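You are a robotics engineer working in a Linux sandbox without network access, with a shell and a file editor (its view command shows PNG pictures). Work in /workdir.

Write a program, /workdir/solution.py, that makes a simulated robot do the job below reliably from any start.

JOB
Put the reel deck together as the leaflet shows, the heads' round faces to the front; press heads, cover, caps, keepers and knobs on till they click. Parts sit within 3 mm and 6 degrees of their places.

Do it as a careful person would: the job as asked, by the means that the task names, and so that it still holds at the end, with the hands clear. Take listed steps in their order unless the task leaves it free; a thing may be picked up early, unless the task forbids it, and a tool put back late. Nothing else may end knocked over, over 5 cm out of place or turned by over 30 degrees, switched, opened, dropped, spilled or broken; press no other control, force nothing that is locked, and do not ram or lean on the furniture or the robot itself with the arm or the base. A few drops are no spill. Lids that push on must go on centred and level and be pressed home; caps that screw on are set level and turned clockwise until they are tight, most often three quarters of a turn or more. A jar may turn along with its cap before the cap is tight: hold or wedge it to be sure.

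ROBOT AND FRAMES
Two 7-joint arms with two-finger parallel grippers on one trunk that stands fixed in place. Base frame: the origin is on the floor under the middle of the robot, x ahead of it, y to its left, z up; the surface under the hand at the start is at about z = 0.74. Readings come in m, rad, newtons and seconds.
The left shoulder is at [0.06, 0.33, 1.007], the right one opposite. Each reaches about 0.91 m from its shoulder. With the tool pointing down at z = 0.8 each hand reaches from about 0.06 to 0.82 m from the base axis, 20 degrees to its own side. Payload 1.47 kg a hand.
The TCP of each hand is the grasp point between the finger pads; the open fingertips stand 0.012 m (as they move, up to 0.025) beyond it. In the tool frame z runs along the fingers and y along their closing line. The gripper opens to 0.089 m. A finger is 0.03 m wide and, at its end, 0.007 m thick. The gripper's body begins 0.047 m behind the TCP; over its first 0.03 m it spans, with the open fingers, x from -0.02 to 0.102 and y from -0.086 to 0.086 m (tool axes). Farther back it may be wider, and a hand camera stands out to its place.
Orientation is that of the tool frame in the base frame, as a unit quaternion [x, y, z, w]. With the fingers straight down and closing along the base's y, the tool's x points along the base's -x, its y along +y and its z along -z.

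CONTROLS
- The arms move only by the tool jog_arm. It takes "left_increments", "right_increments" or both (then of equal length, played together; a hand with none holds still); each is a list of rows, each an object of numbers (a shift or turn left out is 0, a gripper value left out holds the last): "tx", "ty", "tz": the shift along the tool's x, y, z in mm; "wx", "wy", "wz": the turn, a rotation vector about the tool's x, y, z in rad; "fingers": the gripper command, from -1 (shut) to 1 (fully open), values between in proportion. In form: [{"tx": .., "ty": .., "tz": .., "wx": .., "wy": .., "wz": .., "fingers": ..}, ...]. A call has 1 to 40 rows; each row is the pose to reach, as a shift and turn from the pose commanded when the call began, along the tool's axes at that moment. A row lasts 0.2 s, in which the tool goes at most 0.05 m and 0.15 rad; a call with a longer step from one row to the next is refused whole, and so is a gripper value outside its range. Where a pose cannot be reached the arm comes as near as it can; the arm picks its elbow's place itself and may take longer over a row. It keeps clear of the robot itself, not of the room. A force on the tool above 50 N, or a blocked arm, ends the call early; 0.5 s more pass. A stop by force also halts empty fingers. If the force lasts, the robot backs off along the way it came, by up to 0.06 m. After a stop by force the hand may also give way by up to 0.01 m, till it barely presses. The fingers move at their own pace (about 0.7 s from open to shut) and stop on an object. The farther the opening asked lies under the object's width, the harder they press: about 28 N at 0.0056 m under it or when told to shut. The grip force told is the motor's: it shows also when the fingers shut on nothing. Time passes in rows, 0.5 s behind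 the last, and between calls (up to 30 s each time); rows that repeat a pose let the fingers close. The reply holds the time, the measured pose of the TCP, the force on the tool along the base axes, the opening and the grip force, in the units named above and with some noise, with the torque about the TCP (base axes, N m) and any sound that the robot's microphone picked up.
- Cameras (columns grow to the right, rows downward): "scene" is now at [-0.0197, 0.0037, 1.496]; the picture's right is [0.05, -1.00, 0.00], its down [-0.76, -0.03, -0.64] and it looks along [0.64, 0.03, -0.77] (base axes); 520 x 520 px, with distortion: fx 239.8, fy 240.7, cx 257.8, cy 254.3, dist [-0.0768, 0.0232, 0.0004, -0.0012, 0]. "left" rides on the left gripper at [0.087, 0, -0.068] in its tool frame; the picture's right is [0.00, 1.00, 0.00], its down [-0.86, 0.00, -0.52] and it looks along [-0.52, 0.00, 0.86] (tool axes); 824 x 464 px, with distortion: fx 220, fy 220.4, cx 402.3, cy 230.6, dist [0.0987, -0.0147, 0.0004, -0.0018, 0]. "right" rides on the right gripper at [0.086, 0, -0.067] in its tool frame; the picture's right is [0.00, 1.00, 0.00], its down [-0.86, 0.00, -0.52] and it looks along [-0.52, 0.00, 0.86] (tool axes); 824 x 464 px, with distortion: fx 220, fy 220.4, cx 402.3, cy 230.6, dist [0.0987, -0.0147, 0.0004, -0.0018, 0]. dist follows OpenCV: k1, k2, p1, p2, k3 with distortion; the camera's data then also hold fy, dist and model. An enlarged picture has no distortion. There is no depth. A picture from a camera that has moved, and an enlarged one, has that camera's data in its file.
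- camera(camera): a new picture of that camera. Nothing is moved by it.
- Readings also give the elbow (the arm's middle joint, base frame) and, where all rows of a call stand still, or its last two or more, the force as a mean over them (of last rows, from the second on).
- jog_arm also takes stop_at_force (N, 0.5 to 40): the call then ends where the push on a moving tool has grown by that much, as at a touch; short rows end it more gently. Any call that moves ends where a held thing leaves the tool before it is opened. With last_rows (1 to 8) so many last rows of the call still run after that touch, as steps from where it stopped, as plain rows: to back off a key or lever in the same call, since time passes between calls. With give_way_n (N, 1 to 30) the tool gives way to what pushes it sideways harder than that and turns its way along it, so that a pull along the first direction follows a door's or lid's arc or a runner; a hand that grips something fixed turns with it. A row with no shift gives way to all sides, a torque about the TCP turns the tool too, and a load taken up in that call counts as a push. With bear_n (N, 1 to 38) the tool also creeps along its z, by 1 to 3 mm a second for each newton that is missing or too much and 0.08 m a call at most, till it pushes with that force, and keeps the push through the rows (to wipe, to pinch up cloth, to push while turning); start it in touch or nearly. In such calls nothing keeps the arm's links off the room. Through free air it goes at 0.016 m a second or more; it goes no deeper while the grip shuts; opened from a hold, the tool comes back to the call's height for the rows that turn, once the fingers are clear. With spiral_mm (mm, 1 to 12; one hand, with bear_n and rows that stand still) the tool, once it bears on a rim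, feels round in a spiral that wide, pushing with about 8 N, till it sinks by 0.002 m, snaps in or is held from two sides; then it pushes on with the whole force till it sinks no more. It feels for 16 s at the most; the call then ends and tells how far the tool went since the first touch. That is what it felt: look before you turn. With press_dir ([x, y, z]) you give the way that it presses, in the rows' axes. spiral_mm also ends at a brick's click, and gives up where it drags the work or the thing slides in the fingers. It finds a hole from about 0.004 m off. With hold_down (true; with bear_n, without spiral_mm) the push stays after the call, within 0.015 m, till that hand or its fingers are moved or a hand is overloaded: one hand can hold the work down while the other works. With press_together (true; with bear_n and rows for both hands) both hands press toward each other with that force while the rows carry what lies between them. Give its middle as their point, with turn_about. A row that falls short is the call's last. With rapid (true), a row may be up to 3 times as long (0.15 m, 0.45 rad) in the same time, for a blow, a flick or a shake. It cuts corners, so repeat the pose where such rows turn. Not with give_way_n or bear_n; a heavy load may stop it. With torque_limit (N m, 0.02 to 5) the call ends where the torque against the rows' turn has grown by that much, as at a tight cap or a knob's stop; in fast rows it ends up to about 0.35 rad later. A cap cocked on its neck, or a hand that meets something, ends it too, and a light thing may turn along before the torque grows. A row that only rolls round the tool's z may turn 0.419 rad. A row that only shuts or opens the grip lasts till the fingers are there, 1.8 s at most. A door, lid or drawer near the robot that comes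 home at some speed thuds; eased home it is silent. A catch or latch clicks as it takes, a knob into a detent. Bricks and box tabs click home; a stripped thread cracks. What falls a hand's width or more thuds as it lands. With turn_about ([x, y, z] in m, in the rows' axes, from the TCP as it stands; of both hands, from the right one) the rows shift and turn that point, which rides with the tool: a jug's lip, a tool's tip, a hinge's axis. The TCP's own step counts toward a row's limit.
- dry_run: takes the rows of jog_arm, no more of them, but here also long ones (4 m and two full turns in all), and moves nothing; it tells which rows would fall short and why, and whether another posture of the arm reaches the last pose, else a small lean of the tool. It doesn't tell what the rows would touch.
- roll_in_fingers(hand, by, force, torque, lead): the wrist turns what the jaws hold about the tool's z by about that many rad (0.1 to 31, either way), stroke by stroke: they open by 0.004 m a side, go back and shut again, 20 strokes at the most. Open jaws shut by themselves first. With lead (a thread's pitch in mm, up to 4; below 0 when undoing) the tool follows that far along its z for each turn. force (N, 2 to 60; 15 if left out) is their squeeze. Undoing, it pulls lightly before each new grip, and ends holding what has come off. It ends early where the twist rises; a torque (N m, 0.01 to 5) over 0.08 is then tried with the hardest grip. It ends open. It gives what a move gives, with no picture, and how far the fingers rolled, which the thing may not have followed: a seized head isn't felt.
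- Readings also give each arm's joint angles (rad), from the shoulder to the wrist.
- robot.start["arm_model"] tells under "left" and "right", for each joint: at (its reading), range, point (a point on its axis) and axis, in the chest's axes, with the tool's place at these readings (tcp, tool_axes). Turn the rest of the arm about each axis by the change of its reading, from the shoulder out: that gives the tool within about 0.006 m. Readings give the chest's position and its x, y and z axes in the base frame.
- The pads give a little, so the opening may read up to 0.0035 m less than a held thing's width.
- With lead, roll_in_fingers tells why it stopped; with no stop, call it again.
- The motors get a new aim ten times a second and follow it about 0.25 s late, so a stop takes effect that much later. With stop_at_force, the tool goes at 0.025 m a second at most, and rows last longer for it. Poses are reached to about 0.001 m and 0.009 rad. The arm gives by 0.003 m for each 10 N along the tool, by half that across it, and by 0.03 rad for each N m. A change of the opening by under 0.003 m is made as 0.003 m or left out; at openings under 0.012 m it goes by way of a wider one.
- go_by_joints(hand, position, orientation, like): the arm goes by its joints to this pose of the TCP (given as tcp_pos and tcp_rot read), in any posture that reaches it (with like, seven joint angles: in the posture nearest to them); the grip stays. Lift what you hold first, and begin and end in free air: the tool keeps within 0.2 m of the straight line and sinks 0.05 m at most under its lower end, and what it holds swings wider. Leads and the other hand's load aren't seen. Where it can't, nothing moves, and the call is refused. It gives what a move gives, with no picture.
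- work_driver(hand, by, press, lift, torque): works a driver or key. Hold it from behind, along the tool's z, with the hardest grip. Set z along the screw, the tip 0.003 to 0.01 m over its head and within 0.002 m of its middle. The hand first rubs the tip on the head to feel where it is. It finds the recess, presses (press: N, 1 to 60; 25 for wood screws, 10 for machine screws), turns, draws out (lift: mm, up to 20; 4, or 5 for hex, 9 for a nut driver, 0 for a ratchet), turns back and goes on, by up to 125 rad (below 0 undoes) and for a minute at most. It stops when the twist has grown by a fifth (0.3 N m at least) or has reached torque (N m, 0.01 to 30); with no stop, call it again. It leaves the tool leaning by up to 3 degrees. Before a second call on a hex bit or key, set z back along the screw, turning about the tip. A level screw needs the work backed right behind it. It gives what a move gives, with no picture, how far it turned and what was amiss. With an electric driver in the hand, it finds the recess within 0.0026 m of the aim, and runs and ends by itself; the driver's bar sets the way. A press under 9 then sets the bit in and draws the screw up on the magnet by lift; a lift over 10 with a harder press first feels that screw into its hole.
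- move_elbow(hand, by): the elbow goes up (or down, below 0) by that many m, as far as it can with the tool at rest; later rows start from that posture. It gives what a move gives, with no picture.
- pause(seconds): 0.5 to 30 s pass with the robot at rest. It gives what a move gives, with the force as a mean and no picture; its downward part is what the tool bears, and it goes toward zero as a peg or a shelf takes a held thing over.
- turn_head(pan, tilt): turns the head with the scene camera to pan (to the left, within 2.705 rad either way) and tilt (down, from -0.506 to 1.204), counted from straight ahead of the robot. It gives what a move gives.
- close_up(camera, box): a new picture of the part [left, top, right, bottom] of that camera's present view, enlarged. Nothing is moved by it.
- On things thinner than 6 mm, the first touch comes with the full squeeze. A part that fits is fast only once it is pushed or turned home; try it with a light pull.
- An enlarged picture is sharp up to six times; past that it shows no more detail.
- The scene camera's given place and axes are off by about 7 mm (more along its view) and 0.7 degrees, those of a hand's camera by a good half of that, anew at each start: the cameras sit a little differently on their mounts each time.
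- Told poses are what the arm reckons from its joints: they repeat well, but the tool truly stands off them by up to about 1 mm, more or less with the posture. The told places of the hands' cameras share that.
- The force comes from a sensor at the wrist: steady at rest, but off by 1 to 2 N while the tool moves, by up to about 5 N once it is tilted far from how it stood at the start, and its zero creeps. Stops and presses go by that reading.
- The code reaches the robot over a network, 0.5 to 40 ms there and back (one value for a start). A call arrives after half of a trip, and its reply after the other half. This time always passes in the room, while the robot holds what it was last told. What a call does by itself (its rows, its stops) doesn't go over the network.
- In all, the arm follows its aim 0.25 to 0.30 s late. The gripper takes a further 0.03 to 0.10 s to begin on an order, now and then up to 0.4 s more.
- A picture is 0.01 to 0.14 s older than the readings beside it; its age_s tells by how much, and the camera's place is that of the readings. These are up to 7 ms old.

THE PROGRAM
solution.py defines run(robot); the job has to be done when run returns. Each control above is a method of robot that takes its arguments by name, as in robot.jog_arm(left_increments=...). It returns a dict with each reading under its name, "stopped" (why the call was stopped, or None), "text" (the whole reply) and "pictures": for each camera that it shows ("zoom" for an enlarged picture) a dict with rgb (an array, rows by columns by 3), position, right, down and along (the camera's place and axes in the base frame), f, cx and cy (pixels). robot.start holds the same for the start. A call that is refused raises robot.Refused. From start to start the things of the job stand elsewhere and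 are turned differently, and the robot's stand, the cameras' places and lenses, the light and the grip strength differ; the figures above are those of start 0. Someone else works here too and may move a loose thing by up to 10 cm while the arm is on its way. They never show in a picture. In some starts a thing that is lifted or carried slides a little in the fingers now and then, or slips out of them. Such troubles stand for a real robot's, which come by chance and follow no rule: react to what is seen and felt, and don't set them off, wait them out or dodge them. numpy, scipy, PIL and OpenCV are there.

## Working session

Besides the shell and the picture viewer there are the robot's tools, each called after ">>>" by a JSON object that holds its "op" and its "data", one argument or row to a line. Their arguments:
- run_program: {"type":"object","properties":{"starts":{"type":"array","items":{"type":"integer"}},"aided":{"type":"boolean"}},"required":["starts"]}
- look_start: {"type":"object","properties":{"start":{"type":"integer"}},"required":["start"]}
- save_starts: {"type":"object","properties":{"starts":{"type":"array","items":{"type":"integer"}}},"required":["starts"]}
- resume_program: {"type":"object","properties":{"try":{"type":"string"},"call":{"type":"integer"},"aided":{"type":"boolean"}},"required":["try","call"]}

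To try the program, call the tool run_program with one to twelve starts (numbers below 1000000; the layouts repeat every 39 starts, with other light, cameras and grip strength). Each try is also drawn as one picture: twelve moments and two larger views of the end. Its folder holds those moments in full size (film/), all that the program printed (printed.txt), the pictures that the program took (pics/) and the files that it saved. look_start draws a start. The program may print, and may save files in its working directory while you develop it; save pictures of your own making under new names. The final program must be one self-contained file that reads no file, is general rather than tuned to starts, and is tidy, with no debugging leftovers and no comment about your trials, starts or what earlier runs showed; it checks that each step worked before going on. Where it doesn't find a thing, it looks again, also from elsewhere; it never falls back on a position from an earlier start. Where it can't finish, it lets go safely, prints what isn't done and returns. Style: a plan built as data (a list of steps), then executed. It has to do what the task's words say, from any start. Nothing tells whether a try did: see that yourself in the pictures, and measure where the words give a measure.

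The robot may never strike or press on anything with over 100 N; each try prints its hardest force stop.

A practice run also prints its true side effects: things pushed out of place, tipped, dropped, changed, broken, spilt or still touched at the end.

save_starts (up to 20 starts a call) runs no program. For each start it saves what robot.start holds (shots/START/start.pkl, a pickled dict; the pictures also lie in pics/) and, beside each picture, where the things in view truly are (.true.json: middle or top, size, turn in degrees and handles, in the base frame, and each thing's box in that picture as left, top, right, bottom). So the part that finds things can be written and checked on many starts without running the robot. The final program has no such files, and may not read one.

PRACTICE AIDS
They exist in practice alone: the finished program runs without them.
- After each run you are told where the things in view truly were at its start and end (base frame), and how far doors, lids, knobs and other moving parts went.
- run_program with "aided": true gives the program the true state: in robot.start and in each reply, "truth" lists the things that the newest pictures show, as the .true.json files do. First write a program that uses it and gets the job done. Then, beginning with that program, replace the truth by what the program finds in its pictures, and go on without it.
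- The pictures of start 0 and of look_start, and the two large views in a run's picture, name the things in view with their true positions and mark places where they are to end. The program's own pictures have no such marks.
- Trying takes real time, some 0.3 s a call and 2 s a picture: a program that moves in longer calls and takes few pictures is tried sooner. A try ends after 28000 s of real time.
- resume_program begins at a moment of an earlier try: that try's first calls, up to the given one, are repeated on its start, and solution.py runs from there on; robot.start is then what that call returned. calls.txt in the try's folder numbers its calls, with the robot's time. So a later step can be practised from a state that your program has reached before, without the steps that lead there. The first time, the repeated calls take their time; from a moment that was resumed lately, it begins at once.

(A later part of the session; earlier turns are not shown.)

```bash
cd /workdir; cat src/00_head.py src/10_shapes.py src/20_fit.py
```

```text
"""Puts the reel deck together. Lengths are in mm, angles in degrees, poses are 4 x 4 matrices."""
from collections import namedtuple
from contextlib import suppress
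from functools import cache, cached_property, partial
from itertools import product

import cv2
import numpy as np
from scipy.optimize import linear_sum_assignment
from scipy.spatial.transform import Rotation

UP = np.array([0., 0., 1.])


# ---------------------------------------------------------------- poses

def unit(v):
    return v / np.maximum(np.linalg.norm(v, axis=-1, keepdims=True), 1e-12)


def shift(x=0., y=0., z=0.):
    T = np.eye(4)
    T[:3, 3] = x, y, z
    return T


def turn(x=0., y=0., z=0.):
    """The turn by a rotation vector."""
    T = np.eye(4)
    T[:3, :3] = cv2.Rodrigues(np.radians([x, y, z]))[0]
    return T


def placed(T, point):
    """The pose with the axes of T at another point."""
    T = T.copy()
    T[:3, 3] = point
    return T


def moved(T, x):
    """T after a shift x[:3] and a turn x[3:] about its origin, both along the outer axes."""
    return placed(turn(*x[3:6]) @ T, T[:3, 3] + x[:3])


def inv(T):
    return np.linalg.inv(T)


def apply(T, points):
    return np.asarray(points) @ T[:3, :3].T + T[:3, 3]


def turn_of(T):
    return np.degrees(Rotation.from_matrix(T[:3, :3]).as_rotvec())


def apart(A, B):
    """The distance and the angle between two poses."""
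    return np.linalg.norm(A[:3, 3] - B[:3, 3]), np.linalg.norm(turn_of(B @ inv(A)))


def between(A, B, count):
    """Evenly spaced poses from after A up to B."""
    x = np.r_[B[:3, 3] - A[:3, 3], turn_of(B @ inv(A))]
    return [moved(A, x * k / count) for k in range(1, count + 1)]


def around(point, radius):
    return np.asarray(point) + radius * np.r_[np.eye(3), -np.eye(3)]


def angle(a, b):
    return np.degrees(np.arccos(np.clip(unit(a) @ unit(b), -1, 1)))


def swing(a, b):
    """The shortest turn that takes direction a to direction b."""
    return turn(*unit(np.cross(a, b) + 1e-9 * np.cross(a, [0.6, 0.8, 0.1])) * angle(a, b))


def heading(v):
    return np.degrees(np.arctan2(v[1], v[0]))


def tool(yaw, tilt=0., roll=0.):
    """Fingers down, the camera on the side that yaw points to; tilt raises the camera."""
    return turn(z=yaw) @ turn(x=180) @ turn(y=tilt) @ turn(x=roll)


# ---------------------------------------------------------------- shapes

class Shape:
    """Sample points on the edges and faces of a thing, and the convex pieces that it is made of."""
    SIDES = 18

    def __init__(self, *solids):
        edges, faces, pieces = ([item for solid in solids for item in solid[k]] for k in range(3))
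        self.point, self.tangent, self.left, self.right, self.smooth = map(np.array, zip(*edges))
        self.spot, self.normal, self.paint = map(np.array, zip(*faces))
        self.planes = np.array([p + p[:1] * (self.SIDES + 2 - len(p)) for p in pieces])
        self.skin = np.r_[self.point, self.spot]
        self.solids = [np.array([edge[0] for edge in solid[0]]) for solid in solids]
        self.middle = (self.point.min(0) + self.point.max(0)) / 2
        self.radius = np.linalg.norm(self.point - self.middle, axis=1).max()

    def hides(self, points, eye, margin=-0.15):
        """Which points the shape hides from an eye."""
        hidden = np.linalg.norm(np.cross(unit(points - eye), self.middle - eye), axis=1) < self.radius + 2
        n, d = self.planes[..., :3], self.planes[..., 3] + margin
        gap = (d[..., None] - n @ points[hidden].T).astype(np.float32)
        rate = gap - (d - n @ eye)[..., None].astype(np.float32)
        t = gap / np.where(np.abs(rate) < 1e-6, 1e-6, rate)
        enter = np.where(rate <= -1e-6, t, 0).max(1)
        leave = np.where(rate > -1e-6, t, 1).min(1)
        hidden[hidden] = (np.maximum(enter, 0) < np.minimum(leave, 1)).any(0)
        return hidden

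    def seen_edges(self, eye):
        ray = unit(eye - self.point)
        a, b = (ray * self.left).sum(1), (ray * self.right).sum(1)
        index = np.flatnonzero(np.where(self.smooth, (a > 0) != (b > 0), np.maximum(a, b) > 0.03))
        return index[~self.hides(self.point[index], eye)]

    def seen_faces(self, eye):
        index = np.flatnonzero((unit(eye - self.spot) * self.normal).sum(1) > 0.25)
        return index[~self.hides(self.spot[index], eye)]


def spread(length, step):
    n = max(1, int(np.ceil(length / step)))
    return (np.arange(n) + 0.5) / n


def turned(profile, paints, at=(0, 0)):
    """A round solid. The profile (radius, z) runs from the bottom's middle round the outside to the top's."""
    edges, faces, pieces = [], [], []
    origin, profile = np.array([*at, 0.]), np.array(profile, float)
    paints = (paints.split() * len(profile))[:len(profile) - 1]

    def around(n, phase=0.):
        return [np.array([np.cos(a), np.sin(a), 0]) for a in (np.arange(n) + phase) * 2 * np.pi / n]

    normals = unit(np.diff(profile, axis=0)[:, ::-1] * [1, -1])
    for i, (a, b, (out, up)) in enumerate(zip(profile, profile[1:], normals)):
        length = np.linalg.norm(b - a)
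        if i and a[0] > 0:
            smooth = normals[i - 1] @ normals[i] > 0.85 and paints[i - 1] == paints[i]
            edges += [(origin + a[0] * e + a[1] * UP, np.cross(UP, e), normals[i - 1, 0] * e + normals[i - 1, 1] * UP,
                       out * e + up * UP, smooth) for e in around(int(np.clip(3 * a[0], 12, 72)))]
        if length > 1.6:
            for t in spread(length, max(3.5, a[0] / 5, b[0] / 5)):
                r, z = a + t * (b - a)
                faces += [(origin + r * e + z * UP, out * e + up * UP, paints[i])
                          for e in around(int(np.clip(1.6 * r, 6, 30)), t)]
        if b[1] > a[1]:
            pieces.append([[*(out * e + up * UP), (out * e + up * UP) @ origin + 0.985 * out * a[0] + up * a[1]]
                           for e in around(Shape.SIDES)] + [[0, 0, 1, b[1] + 0.1], [0, 0, -1, 0.1 - a[1]]])
        if b[1] > a[1] + 1.6:
            for t in spread(length, 2.5):
                r, z = a + t * (b - a)
                edges += [(origin + r * e + z * UP, out * UP - up * e, out * f + up * UP, out * g + up * UP, True)
                          for e, f, g in zip(around(36), around(36, -0.5), around(36, 0.5))]
    return edges, faces, pieces


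def prism(corners, low, high, paint, step=2.5):
    """A solid on a convex outline that runs anticlockwise; without height, a mark on a top."""
    edges, faces = [], []
    corners = np.c_[corners, np.zeros(len(corners))]
    sides = np.roll(corners, -1, 0) - corners
    outs = unit(np.cross(sides, UP))
    for i, (a, side, out) in enumerate(zip(corners, sides, outs)):
        length = np.linalg.norm(side)
        for t in spread(length, step):
            edges.append((a + t * side + high * UP, side / length, UP, out if high > low else UP, False))
            if high > low:
                edges.append((a + t * side + low * UP, side / length, -UP, out, False))
        if high > low:
            edges += [(a + (low + t * (high - low)) * UP, UP, outs[i - 1], out, outs[i - 1] @ out > 0.6)
                      for t in spread(high - low, step)]
            faces += [(a + s * side + (low + t * (high - low)) * UP, out, paint)
                      for s in spread(length, 1.5 * step) for t in spread(high - low, 1.5 * step)]
    first, size, reach = corners.min(0), np.ptp(corners, axis=0), (outs * corners).sum(1)
    grid = [first + size * [s, t, 0] for s in spread(size[0], 1.5 * step) for t in spread(size[1], 1.5 * step)]
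    for z, out in [(high, UP), (low, -UP)][:2 if high > low else 1]:
        faces += [(p + z * UP, out, paint) for p in grid if (outs @ p < reach - 0.5).all()]
    planes = np.c_[outs, reach].tolist() + [[0, 0, 1, high + 0.1], [0, 0, -1, 0.1 - low]]
    return edges, faces, [planes] if high > low else []


def oblong(length, width, at=(0, 0)):
    return np.array([(-1, -1), (1, -1), (1, 1), (-1, 1)]) * [length / 2, width / 2] + at


# ---------------------------------------------------------------- pictures and fitting

# Relative to the deck's plate: log(red / green), log(blue / green), their spreads, least and most brightness.
PAINTS = {
    'white': (0.03, 0.05, 0.15, 0.15, 0.48, 9), 'black': (0.08, 0, 0.4, 0.35, -9, 0.44),
    'metal': (0.02, 0.06, 0.18, 0.17, 0.36, 9), 'brass': (0.14, -0.65, 0.27, 0.42, 0.3, 9),
    'orange': (0.62, -0.68, 0.24, 0.38, 0.25, 9), 'red': (0.88, 0, 0.26, 0.25, 0.3, 9),
    'blue': (-0.35, 0.5, 0.3, 0.3, 0.15, 9), 'green': (-0.3, 0, 0.17, 0.2, 0.1, 0.75),
    'mat': (0.5, 0.02, 0.17, 0.14, 0.2, 9), 'wood': (0.17, -0.28, 0.13, 0.17, 0.35, 9),
    'hub': (0.05, 0, 0.3, 0.35, -9, 0.62), 'any': (0, 0, 9, 9, -9, 9)}
TURNS = 8


class Picture:
    """A picture without distortion, the pose of its camera, and the colour that the deck's plate has in it."""

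    def __init__(self, rgb, f, centre, pose, white=(200., 200., 200.)):
        self.rgb, self.f, self.centre, self.pose, self.white = rgb, f, np.array(centre), pose, np.float32(white)
        self.tone = cv2.GaussianBlur(np.log(rgb.astype(np.float32) + 16), (0, 0), 0.9)
        self.own, self.hidden_by, self.shrunk = [], [], {}

    def scale(self, point):
        """Pixels to the mm at a point."""
        return self.f / apply(inv(self.pose), point)[2]

    def coarse(self, point, grain):
        """The picture with pixels no finer than `grain` mm at a point."""
        k = min(1., 1.2 ** -round(np.log(grain * self.scale(point)) / np.log(1.2)))
        if k not in self.shrunk:
            rgb = cv2.resize(self.rgb, None, fx=k, fy=k, interpolation=cv2.INTER_AREA)
            self.shrunk[k] = Picture(rgb, k * self.f, k * (self.centre + 0.5) - 0.5, self.pose, self.white)
        self.shrunk[k].pose, self.shrunk[k].hidden_by = self.pose, self.hidden_by
        return self.shrunk[k]

    @cached_property
    def layers(self):
        """Maps from 0 to 1: an edge is near (one for each way that it runs), then each paint shows."""
        gx, gy = (cv2.Sobel(self.tone, -1, *order) / 8 for order in ((1, 0), (0, 1)))
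        slopes = [np.linalg.norm(gx * np.cos(a) + gy * np.sin(a), axis=2) for a in np.arange(TURNS) * np.pi / TURNS]
        layers = []
        for k, slope in enumerate(slopes):
            clear = np.maximum(slope - 1.2 * slopes[k - TURNS // 2] - 0.012, 0)
            layers.append(cv2.GaussianBlur(clear / (clear + 0.03), (0, 0), 0.7))
        colour = self.rgb.astype(np.float32) / self.white
        red, green, blue = np.log(colour + 0.04).transpose(2, 0, 1)
        light, glare = colour.max(2), self.rgb[..., 1] > 249
        for name, (a, b, da, db, dark, bright) in PAINTS.items():
            hue = np.exp(-0.5 * (((red - green - a) / da) ** 2 + ((blue - green - b) / db) ** 2) ** 2)
            layers.append(hue * np.clip(0.5 + 7 * np.minimum(light - dark, bright - light), 0, 1))
            layers[-1][glare] = 0.85 * (name in ('white', 'metal', 'brass'))
        return np.array(layers, np.float32)

    def paint(self, name):
        return self.layers[TURNS + list(PAINTS).index(name)]

    def paints(self, names):
        return np.max([self.paint(name) for name in names], axis=0)

    @staticmethod
    def at(image, pixels):
        u, v = np.clip(np.rint(pixels), 0, np.array(image.shape[1::-1]) - 1).astype(int).T
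        return image[v, u]

    def read(self, image, points):
        return self.at(image, self.project(points))

    def pixels(self, local):
        return local[..., :2] / np.maximum(local[..., 2:], 1) * self.f + self.centre

    def project(self, points):
        return self.pixels(apply(inv(self.pose), points))

    def on_level(self, pixels, z):
        ray = np.c_[(np.reshape(pixels, (-1, 2)) - self.centre) / self.f, np.ones(np.size(pixels) // 2)] @ self.pose[:3, :3].T
        return self.pose[:3, 3] + ray * ((z - self.pose[2, 3]) / ray[:, 2:])

    def shows(self, points, border=3):
        """Which points of the room lie in the picture and behind nothing that is known."""
        uv = self.project(points)
        seen = ((uv > border) & (uv < np.array(self.rgb.shape[1::-1]) - border)).all(1)
        for shape, pose in self.hidden_by:
            back = inv(pose)
            seen[seen] = ~shape.hides(apply(back, points[seen]), apply(back, self.pose[:3, 3]), 0.6)
        return seen

    def behind(self, others, point, radius):
        """Notes which of the (shape, pose) pairs may hide something within a radius of a point."""
        ray = unit(point - self.pose[:3, 3])
        self.hidden_by = self.own + [
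            (shape, pose) for shape, pose in others
            if np.linalg.norm(np.cross(ray, apply(pose, shape.middle) - point)) < shape.radius + radius]
        return self

    def outline(self, shape, pose):
        """The edge samples in view: their numbers, pixels and normals."""
        index = shape.seen_edges(apply(inv(pose), self.pose[:3, 3]))
        index = index[self.shows(apply(pose, shape.point[index]))]
        uv = self.project(apply(pose, shape.point[index]))
        along = self.project(apply(pose, shape.point[index] + 0.1 * shape.tangent[index])) - uv
        return index, uv, unit(along)[:, ::-1] * [1, -1]

    def nearest_edges(self, uv, normal, reach):
        """How far along its normal each sample finds a clear edge, and how clear that is (0 to 1)."""
        steps = np.arange(-np.ceil(reach) - 2, np.ceil(reach) + 3)
        line = uv[:, None] + steps[:, None] * normal[:, None]
        side = normal[:, None, ::-1] * [1, -1]
        rows = [cv2.remap(self.tone, (line + k * side).astype(np.float32), None, cv2.INTER_LINEAR,
                          borderMode=cv2.BORDER_REPLICATE) for k in (-1.5, 0, 1.5)]
        profile = sum(rows) / 3
        slope = np.linalg.norm(profile[:, 2:] - profile[:, :-2], axis=2) / 2
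        skew = np.linalg.norm(rows[2] - rows[0], axis=2)[:, 2:-2] / 3
        a, b, c = slope[:, :-2], slope[:, 1:-1], slope[:, 2:]
        offset = steps[2:-2] + (a - c) / np.minimum(2 * (a - 2 * b + c), -1e-6)
        clear = np.where((b >= a) & (b > c), np.maximum(b - 1.5 * skew - 0.012, 0), 0)
        clear /= clear + 0.04
        best = np.arange(len(uv)), (clear * np.exp(-(offset / reach) ** 2)).argmax(1)
        return np.clip(offset[best], -reach - 1, reach + 1), clear[best]

    def match(self, shape, pose, offsets=np.zeros((1, 3)), samples=70):
        """How well (0 to 1) edges and paints agree with a shape at a pose, for each offset of that pose."""
        edges, _, normal = self.outline(shape, pose)
        faces = shape.seen_faces(apply(inv(pose), self.pose[:3, 3]))
        faces = faces[self.shows(apply(pose, shape.spot[faces]))]
        if len(edges) < 10 or len(faces) < 5:
            return np.zeros(len(offsets))
        ways = np.rint(np.arctan2(normal[:, 1], normal[:, 0]) * TURNS / np.pi).astype(int) % TURNS
        ray, out = unit(pose[:3, 3] - self.pose[:3, 3]), shape.normal[faces] @ pose[:3, :3].T
        mirrors_ground = (shape.paint[faces] == 'metal') & (ray[2] - 2 * (out @ ray) * out[:, 2] < 0)
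        paints = TURNS + np.array([list(PAINTS).index(p) for p in np.where(mirrors_ground, 'any', shape.paint[faces])])
        back, score = inv(self.pose), 1
        offsets = (offsets @ back[:3, :3].T).astype(np.float32)
        for points, layer, power in ((shape.point[edges], ways, 0), (shape.spot[faces], paints, -0.5)):
            keep = np.linspace(0, len(points) - 1, min(samples, len(points))).astype(int)
            local, layer = apply(back @ pose, points[keep]).astype(np.float32), layer[keep]
            uv = np.clip(self.pixels(local + offsets[:, None]) + 0.5, 0, np.array(self.rgb.shape[1::-1]) - 1).astype(int)
            weight = np.bincount(layer)[layer] ** float(power) * np.where(layer == len(self.layers) - 1, 1e-6, 1)
            score = score * (self.layers[layer, uv[..., 1], uv[..., 0]] @ weight / weight.sum())
        return np.sqrt(score)


def search(picture, shape, poses, offsets, keep=1):
    """The best of all poses at all offsets, as (score, pose)."""
    scores = np.array([picture.match(shape, pose, offsets) for pose in poses])
    return [(scores[k].max(), shift(*offsets[scores[k].argmax()]) @ poses[k]) for k in np.argsort(-scores.max(1))[:keep]]


def grid(reach, step):
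    """Level offsets within a reach."""
    x, y = np.meshgrid(*[np.arange(-(reach // step), reach // step + 1) * step] * 2)
    return np.c_[x.ravel(), y.ravel(), 0 * x.ravel()][np.hypot(x, y).ravel() <= reach]


def fit(scene, sigma, reaches):
    """The parameters that lay the shapes' edges on the pictures' edges, and the share of edges found.

    scene(x) lists (picture, camera pose, shape, pose); sigma is the expected size of each parameter."""
    sigma = np.array(sigma, float)
    x, support = np.zeros(len(sigma)), 0.
    for reach in reaches:
        matches, weight = [], []
        for picture, camera, shape, pose in scene(x):
            picture.pose = camera
            index, uv, normal = picture.outline(shape, pose)
            scale = picture.f / np.linalg.norm(pose[:3, 3] - camera[:3, 3])
            offset, clear = picture.nearest_edges(uv, normal, max(1.5, reach * scale)) if len(uv) else ([], [])
            matches.append((index, uv + np.reshape(offset, (-1, 1)) * normal, normal / scale))
            weight.append(clear)
        weight = np.concatenate(weight)
        if len(weight) < 12:
            return x, 0.

        def misses(x):
            return np.concatenate([
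                ((picture.pixels(apply(inv(camera) @ pose, shape.point[index])) - goal) * normal).sum(1)
                for (picture, camera, shape, pose), (index, goal, normal) in zip(scene(x), matches)])

        miss = misses(x)
        J = np.array([(misses(x + 0.01 * e) - miss) / 0.01 for e in np.eye(len(x))]).T
        step = np.zeros(len(x))
        for width in (0.7 * reach, 0.4 * reach, 0.3 * reach, 0.3 * reach):
            w = weight / (1 + ((miss + J @ step) / width) ** 2) ** 2 / (3 * width) ** 2
            step = -np.linalg.solve(J.T @ (w[:, None] * J) + np.diag(sigma ** -2), J.T @ (w * miss) + x / sigma ** 2)
        x = x + step
        support = np.mean(weight * np.exp(-((miss + J @ step) / reach) ** 2))
    for picture, camera, _, _ in scene(x):
        picture.pose = camera
    return x, support


def fit_pose(pictures, shape, pose, reaches=(1.5, 1, 0.6, 0.4, 0.4), sigma=(8, 8, 8, 20, 20, 20)):
    x, support = fit(lambda x: [(p, p.pose, shape, moved(pose, x)) for p in pictures], sigma, reaches)
    return moved(pose, x), support
```

```bash
cd /workdir; cat src/30_parts.py src/40_arm.py
```

```text
# ---------------------------------------------------------------- the kit and the deck

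TABLE, TRAY, DECK_TOP = 740., 749., 795.

# width and zone: across and along the part where it is gripped; bore: how far it slides on to its seat.
Part = namedtuple('Part', 'name shape height width zone bore round clicks')


def head(name, paint):
    outline = [(9, -10), (9, 10), (-3, 10), (-7.55, 5.75), (-9, 0), (-7.55, -5.75), (-3, -10)]
    shape = Shape(prism(oblong(7.4, 11.5), 0, 8.1, 'brass'), prism(outline, 8.1, 23.2, 'metal'),
                  prism(outline, 23.2, 28, paint))
    return Part(name, shape, 28, 20, (8, 28), 8, False, True)


def reel(name, paint):
    shape = Shape(turned([(0, 0), (63.4, 0), (63.4, 0.9), (50, 0.9)], paint),
                  turned([(0, 10.1), (63.4, 10.1), (63.4, 11), (46, 11), (22, 11), (16.9, 11), (16.9, 22.7),
                          (16.5, 23), (4.2, 23), (0, 23)], f'any any {paint} any any hub hub hub black'))
    return Part(name, shape, 23, 34, (11, 23), 48, True, False)


ERASE, RECORD, PLAY = head('erase head', 'black'), head('record head', 'red'), head('play head', 'blue')
FULL, EMPTY = reel('full reel', 'brass'), reel('empty reel', 'metal')
COVER = Part('head cover', Shape(prism(oblong(30.6, 139.8), 13, 21.7, 'green', 4), *[
    turned([(0, 0), (3.2, 0), (6.4, 0), (6.4, 13), (0, 13)], 'black green green green', (0, y)) for y in (-62, 62)]),
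    22, 32, (13, 22), 12, False, True)
PINCH = Part('pinch roller', Shape(turned(
    [(0, 0), (3.2, 0), (6.6, 0), (13.4, 0), (14, 0.6), (14, 13.4), (13.4, 14), (6.6, 14), (3.2, 14), (0, 14)],
    'black brass black black black black black brass black')), 14, 28, (1, 13), 23, True, False)
GUIDE = Part('guide roller', Shape(turned(
    [(0, 0), (3.2, 0), (10.5, 0), (11, 0.5), (11, 2), (9.4, 3.3), (9.4, 10.7), (11, 12), (11, 13.5), (10.5, 14),
     (3.2, 14), (0, 14)], 'black ' + 'metal ' * 9 + 'black')), 14, 22, (1, 13), 23, True, False)
CAP = Part('roller cap', Shape(turned(
    [(0, 0), (3.2, 0), (7.5, 0), (7.5, 7.9), (7.05, 11.6), (6.15, 12.5), (0, 12.5)], 'any' + ' white' * 5)),
    12.5, 15, (0, 10), 9, True, True)
PLATTER = Part('reel platter', Shape(turned(
    [(0, 0), (4.2, 0), (25.4, 0), (26, 0.6), (26, 10.2), (25.3, 11), (24.6, 11), (24.6, 12), (4.2, 12), (0, 12)],
    'any metal metal metal metal metal black black any')), 12, 52, (1, 10), 48, True, False)
KEEPER = Part('reel keeper', Shape(turned(
    [(0, 0), (4.2, 0), (11, 0), (11, 11.9), (9.1, 17.8), (8, 19), (0, 19)], 'any' + ' orange' * 5)),
    19, 22, (0, 13), 13, True, True)
KNOB = Part('black knob', Shape(turned(
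    [(0, 0), (3.2, 0), (11.5, 0), (11.5, 10.6), (10.7, 17.5), (9.5, 18.8), (8.55, 19), (0, 19)],
    'black ' * 6 + 'metal')), 19, 23, (0, 13), 12, True, True)
KIT = (ERASE, RECORD, PLAY, COVER, PINCH, GUIDE, CAP, PLATTER, FULL, EMPTY, KEEPER, KNOB)
HEADS, REELS, REVERSIBLE = (ERASE, RECORD, PLAY), (FULL, EMPTY), (PINCH, GUIDE)


def post(at, radius, height, base, base_height, paint):
    nose = 0.35 * radius
    return [turned([(0, 0), (base, 0), (base, base_height), (0, base_height)], paint, at),
            turned([(0, base_height), (radius, base_height), (radius, height - nose), (radius - nose, height),
                    (0, height)], 'metal', at)]


def bare_deck():
    """The deck about the middle of its plate; x runs to its back and y to its left."""
    solids = [prism(oblong(215, 292.7), 0, 0, 'white', 4), *post((-82, -88), 3, 35, 6, 12, 'brass'),
              turned([(0, 0), (3, 0), (3, 25.4), (2.4, 26), (0, 26)], 'metal', (-63, -88))]
    for y, paint in ((36, 'black'), (0, 'red'), (-36, 'blue')):
        solids += [prism(oblong(5.85, 20.75, (-73.5, y)), 0, 0, paint),
                   prism(oblong(17.7, 20.7, (-57, y)), 0, 8.7, 'black'),
                   prism(oblong(8.8, 12.75, (-57, y)), 8.7, 8.7, 'any')]
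    for side in (1, -1):
        solids += [*post((43, 75 * side), 4, 50, 9, 2, 'brass'), *post((-44, 124 * side), 3, 35, 6, 12, 'brass'),
                   *post((-57, 62 * side), 3, 30, 6, 18, 'metal'),
                   turned([(0, 3), (3, 3), (3, 14), (2, 15), (0, 15)], 'metal', (-89, 124 * side))]
    return Shape(*solids)


DECK = bare_deck()
LEAFLET = Shape(prism(oblong(306, 408, (153, 0)), -1, 0, 'white', 16))
CASE = Shape(prism(oblong(220, 300), TABLE - DECK_TOP, -1.5, 'green', 8), prism(oblong(215, 292.7), -1.5, 0, 'white', 8))

# seat: where the part's foot ends, on the deck; entry: the height at which it meets its pin or socket.
Step = namedtuple('Step', 'part seat entry')
PLAN = [
    Step(ERASE, (-57, 36, 0.7), 8.7), Step(RECORD, (-57, 0, 0.7), 8.7), Step(PLAY, (-57, -36, 0.7), 8.7),
    Step(COVER, (-57, 0, 19.4), 30),
    Step(PINCH, (-82, -88, 12.3), 35), Step(GUIDE, (-44, 124, 12.3), 35), Step(GUIDE, (-44, -124, 12.3), 35),
    Step(CAP, (-82, -88, 26.8), 35), Step(CAP, (-44, 124, 26.8), 35), Step(CAP, (-44, -124, 26.8), 35),
    Step(PLATTER, (43, 75, 1.8), 50), Step(PLATTER, (43, -75, 1.8), 50),
    Step(FULL, (43, 75, 14), 50), Step(EMPTY, (43, -75, 14), 50),
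    Step(KEEPER, (43, 75, 38), 50), Step(KEEPER, (43, -75, 38), 50),
    Step(KNOB, (-89, 124, 3.2), 15), Step(KNOB, (-89, -124, 3.2), 15),
]


# ---------------------------------------------------------------- the robot

def fingertip(width):
    """How far the fingertips stand beyond the TCP at an opening."""
    return np.sqrt(55 ** 2 - (width / 2 - 8.9) ** 2) - 30


def fingers(width):
    tip = fingertip(width)
    return Shape(*[solid for side in (1, -1) for solid in (
        prism(oblong(30.6, 6.6, (0, side * (width / 2 + 3.3))), tip - 40, tip, 'black', 3),
        prism(oblong(18, 6, (0, side * (width / 2 + 9.3))), tip - 40, tip - 8.5, 'black', 3))])


class Chain:
    """Forward and inverse kinematics of one arm, for many poses at once."""
    LEVER = 300.

    def __init__(self, model, chest):
        self.at = np.array(model['at'])
        self.low, self.high = np.array(model['range']).T
        self.point = apply(chest, 1000 * np.array(model['point']))
        self.axis = unit(np.array(model['axis'])) @ chest[:3, :3].T
        self.tcp = apply(chest, 1000 * np.array(model['tcp']))
        self.frame = chest[:3, :3] @ Rotation.from_matrix(np.array(model['tool_axes']).T).as_matrix()
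        self.cross = np.array([np.cross(np.eye(3), a) for a in self.axis])

    def forward(self, q):
        """The tool's poses, and the joints' places and axes."""
        R, t = np.tile(np.eye(3), (len(q), 1, 1)), np.zeros((len(q), 3))
        points, axes = np.zeros((2, len(q), 7, 3))
        for j, K in enumerate(self.cross):
            points[:, j], axes[:, j] = R @ self.point[j] + t, R @ self.axis[j]
            a = (q[:, j] - self.at[j])[:, None, None]
            R = R @ (np.eye(3) + np.sin(a) * K + (1 - np.cos(a)) * (K @ K))
            t = points[:, j] - R @ self.point[j]
        T = np.tile(np.eye(4), (len(q), 1, 1))
        T[:, :3, :3], T[:, :3, 3] = R @ self.frame, R @ self.tcp + t
        return T, points, axes

    def error(self, goals, T):
        twist = Rotation.from_matrix(goals[:, :3, :3] @ T[:, :3, :3].transpose(0, 2, 1))
        return np.c_[(goals - T)[:, :3, 3] / self.LEVER, twist.as_rotvec()]

    def refine(self, goals, q, steps=30):
        """Joint angles near q that reach the goals, and by how much they miss them."""
        q = np.array(np.broadcast_to(q, (len(goals), 7)))
        for i in range(steps):
            T, points, axes = self.forward(q)
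            J = np.concatenate([np.cross(axes, T[:, None, :3, 3] - points) / self.LEVER, axes], 2)
            pull = -q * [0, 0, 0.25, 0, 0.04, 0, 0]
            pull += 0.5 * (np.maximum(self.low + 0.3 - q, 0) - np.maximum(q - self.high + 0.3, 0))
            pull *= i < steps - 5
            rest = self.error(goals, T) - (pull[:, None] @ J)[:, 0]
            dq = pull + (J @ np.linalg.solve(J.transpose(0, 2, 1) @ J + 3e-3 * np.eye(6), rest[..., None]))[..., 0]
            dq /= np.maximum(1, np.abs(dq).max(1, keepdims=True) / 0.4)
            q = np.clip(q + dq, self.low + 0.03, self.high - 0.03)
        return q, self.LEVER * np.linalg.norm(self.error(goals, self.forward(q)[0]), axis=1)

    def strain(self, q, miss):
        """How awkward a posture is: a stretched or swung elbow, a joint near its stop, a straight wrist."""
        room, swung, bent = np.minimum(q - self.low, self.high - q).min(1), np.abs(q[:, 2]), q[:, 3]
        cost = 0.6 * swung + 0.15 * np.abs(q[:, 4]) + 2 * np.maximum(0.35 - np.abs(q[:, 5]), 0)
        cost += 4 * np.maximum(0.45 - room, 0) + 3 * np.maximum(1 - bent, 0)
        cost += 15 * (np.maximum(0.15 - room, 0) + np.maximum(0.65 - bent, 0) + np.maximum(swung - 1.1, 0))
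        return np.where((miss < 0.5) & (bent > 0.45), cost, np.inf)

    def solve(self, goals):
        """The easiest posture for each goal, and its strain (infinite when out of reach)."""
        goals = np.reshape(goals, (-1, 4, 4))
        wrist = goals[:, :3, 3] - 150 * goals[:, :3, 2] - self.point[0]
        found = []
        for bend in (1.1, -0.5):
            q = np.tile([0, 0.3, 0, 1.7, 0, bend, 0], (len(goals), 1))
            q[:, 0] = np.arctan2(wrist[:, 1], wrist[:, 0]) * np.sign(self.axis[0, 2])
            T, _, axes = self.forward(q)
            a, b = T[:, :3, 2], goals[:, :3, 2]
            x = T[:, :3, 0] - (a + b) * ((T[:, :3, 0] * b).sum(1) / (1.001 + (a * b).sum(1)))[:, None]
            roll = np.arctan2((np.cross(x, goals[:, :3, 0]) * b).sum(1), (x * goals[:, :3, 0]).sum(1))
            q[:, 6] = roll * np.sign((axes[:, 6] * a).sum(1))
            q, miss = self.refine(goals, q)
            found.append((q, self.strain(q, miss)))
        (first, one), (second, other) = found
        return np.where((one <= other)[:, None], first, second), np.minimum(one, other)


class Camera:
    """Takes enlarged pictures; `fix` is the camera's true pose in its told one."""

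    def __init__(self, rig, name):
        self.rig, self.name, self.fix = rig, name, np.eye(4)
        self.lens = rig.robot.start['pictures'].get(name) or rig.robot.camera(camera=name)['pictures'][name]
        self.size = np.array(self.lens['rgb'].shape[1::-1])
        self.white = (200, 200, 200)

    @staticmethod
    def told(shot):
        T = shift(*1000 * np.array(shot['position']))
        T[:3, :3] = Rotation.from_matrix(np.c_[shot['right'], shot['down'], shot['along']]).as_matrix()
        return T

    def take(self, told, points):
        """A picture just wide enough for the points, from a camera told to be at a pose."""
        lens, local = self.lens, apply(inv(told @ self.fix), points)
        local[:, 2] = np.maximum(local[:, 2], 0.4 * np.linalg.norm(local[:, :2], axis=1))
        K = np.array([[lens['f'], 0, lens['cx']], [0, lens.get('fy', lens['f']), lens['cy']], [0, 0, 1]])
        uv = cv2.projectPoints(local, np.zeros(3), np.zeros(3), K, np.array(lens.get('dist', [0] * 5), float))[0][:, 0]
        uv = np.clip(uv, 0, self.size)
        half = self.size / 2 * np.clip((np.ptp(uv, axis=0) / self.size).max(), 1 / 6, 0.9)
        middle = np.clip((uv.min(0) + uv.max(0)) / 2, half, self.size - half)
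        box = [int(round(v)) for v in (*middle - half, *middle + half)]
        shot = self.rig.call('close_up', camera=self.name, box=box)['pictures']['zoom']
        picture = Picture(shot['rgb'], shot['f'], (shot['cx'], shot['cy']), self.told(shot) @ self.fix, self.white)
        picture.told, picture.camera = self.told(shot), self
        return picture


class Setback(Exception):
    """Something didn't go as planned."""


class Arm:
    """One arm with its gripper and its camera; `deck` is where this arm finds the deck."""

    def __init__(self, rig, side):
        self.rig, self.side, self.sign = rig, side, 1 if side == 'left' else -1
        chest = shift(*1000 * np.array(rig.state['chest position']))
        chest[:3, :3] = np.array(rig.state['chest axes']).T
        self.chain = Chain(rig.state['arm_model'][side], chest)
        self.camera = Camera(rig, side)
        self.mount = inv(self.pose) @ Camera.told(self.camera.lens)
        self.home, self.deck = placed(tool(0), [300, 550 * self.sign, 1050]), None

    def reading(self, name):
        return np.array(self.rig.state[f'{self.side}_{name}'], float)

    @property
    def pose(self):
        T = shift(*1000 * self.reading('tcp_pos'))
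        T[:3, :3] = Rotation.from_quat(self.reading('tcp_rot')).as_matrix()
        return T

    @property
    def joints(self):
        return self.reading('joint angles')

    @property
    def width(self):
        return 1000 * float(self.reading('width'))

    @property
    def parked(self):
        return apart(self.pose, self.home)[0] < 20

    def ease(self, goals, relief):
        """The strain of each goal; infinite where the arm gets there only just, or with its wrist too low."""
        q, strain = self.chain.solve(goals)
        wrist = self.chain.forward(q)[1][:, 5, None] + around((0, 0, 0), 60)
        return np.where((strain < 2.5) & (wrist[..., 2] > relief.at(wrist)).all(1), strain, np.inf)

    def jog(self, *path, step=45., rest=0, width=None, **options):
        """Moves straight from pose to pose; tells whether a force stopped it."""
        poses = [self.pose]
        for goal in path:
            far, turned_by = apart(poses[-1], goal)
            poses += between(poses[-1], goal, int(max(1, np.ceil(far / step), np.ceil(turned_by / 7.5))))
        rows = [dict(zip(('tx', 'ty', 'tz', 'wx', 'wy', 'wz'), np.r_[T[:3, 3], np.radians(turn_of(T))].tolist()))
                for T in inv(self.pose) @ (poses[1:] + poses[-1:] * rest)]
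        if width is not None:
            rows[0]['fingers'] = float(np.clip(width / 44.45 - 1, -1, 1))
        stopped = self.rig.call('jog_arm', **{f'{self.side}_increments': rows}, **options)['stopped']
        if stopped and not options:
            raise Setback(stopped)
        return bool(stopped)

    def settle(self, goal, step=45.):
        """Moves to a pose, and corrects till it is reached closely."""
        for _ in range(4):
            self.jog(goal, step=step, rest=1)
            far, turned_by = apart(self.pose, goal)
            if far < 0.35 and turned_by < 0.4:
                return
        if far > 2 or turned_by > 2:
            raise Setback(f'the {self.side} hand does not get to its place')

    def feel_to(self, goal, force):
        """Moves slowly to a pose; tells whether it touched something on the way."""
        return self.jog(goal, step=4, rest=1, stop_at_force=force)

    def press(self, force, **options):
        """Bears straight down."""
        self.jog(self.pose, rest=4, bear_n=force, press_dir=(-self.pose[2, :3]).tolist(), **options)

    def grip(self, width):
        self.jog(self.pose, width=width)

    def swing_to(self, goal, joints):
        stopped = self.rig.call('go_by_joints', hand=self.side, position=(goal[:3, 3] / 1000).tolist(), like=joints.tolist(),
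                                orientation=Rotation.from_matrix(goal[:3, :3]).as_quat().tolist())['stopped']
        if stopped:
            raise Setback(stopped)

    def look(self, points):
        picture = self.camera.take(self.pose @ self.mount, points)
        picture.hand = picture.told @ inv(self.mount)
        picture.hidden_by = picture.own = [(fingers(self.width), picture.hand)]
        return picture

    def facing(self, point, distance, axes):
        """The tool's pose with these axes from which its camera sees a point well clear of the fingers."""
        eye = self.mount @ self.camera.fix @ turn(x=10) @ shift(z=distance)
        return placed(axes, point - axes[:3, :3] @ eye[:3, 3])


class Rig:
    """The robot, with its latest readings and the number of clicks that it has heard."""

    def __init__(self, robot):
        self.robot, self.state, self.clicks = robot, dict(robot.start), 0
        self.arms = [Arm(self, side) for side in ('left', 'right')]
        self.scene = Camera(self, 'scene')

    def call(self, control, **arguments):
        try:
            reply = getattr(self.robot, control)(**arguments)
        except self.robot.Refused as refusal:
            raise Setback(f'{control} was refused: {refusal}') from refusal
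        self.state.update(reply)
        self.clicks += any(line.startswith('heard') and ('snap' in line or 'click' in line)
                           for line in reply['text'].splitlines())
        return reply
```

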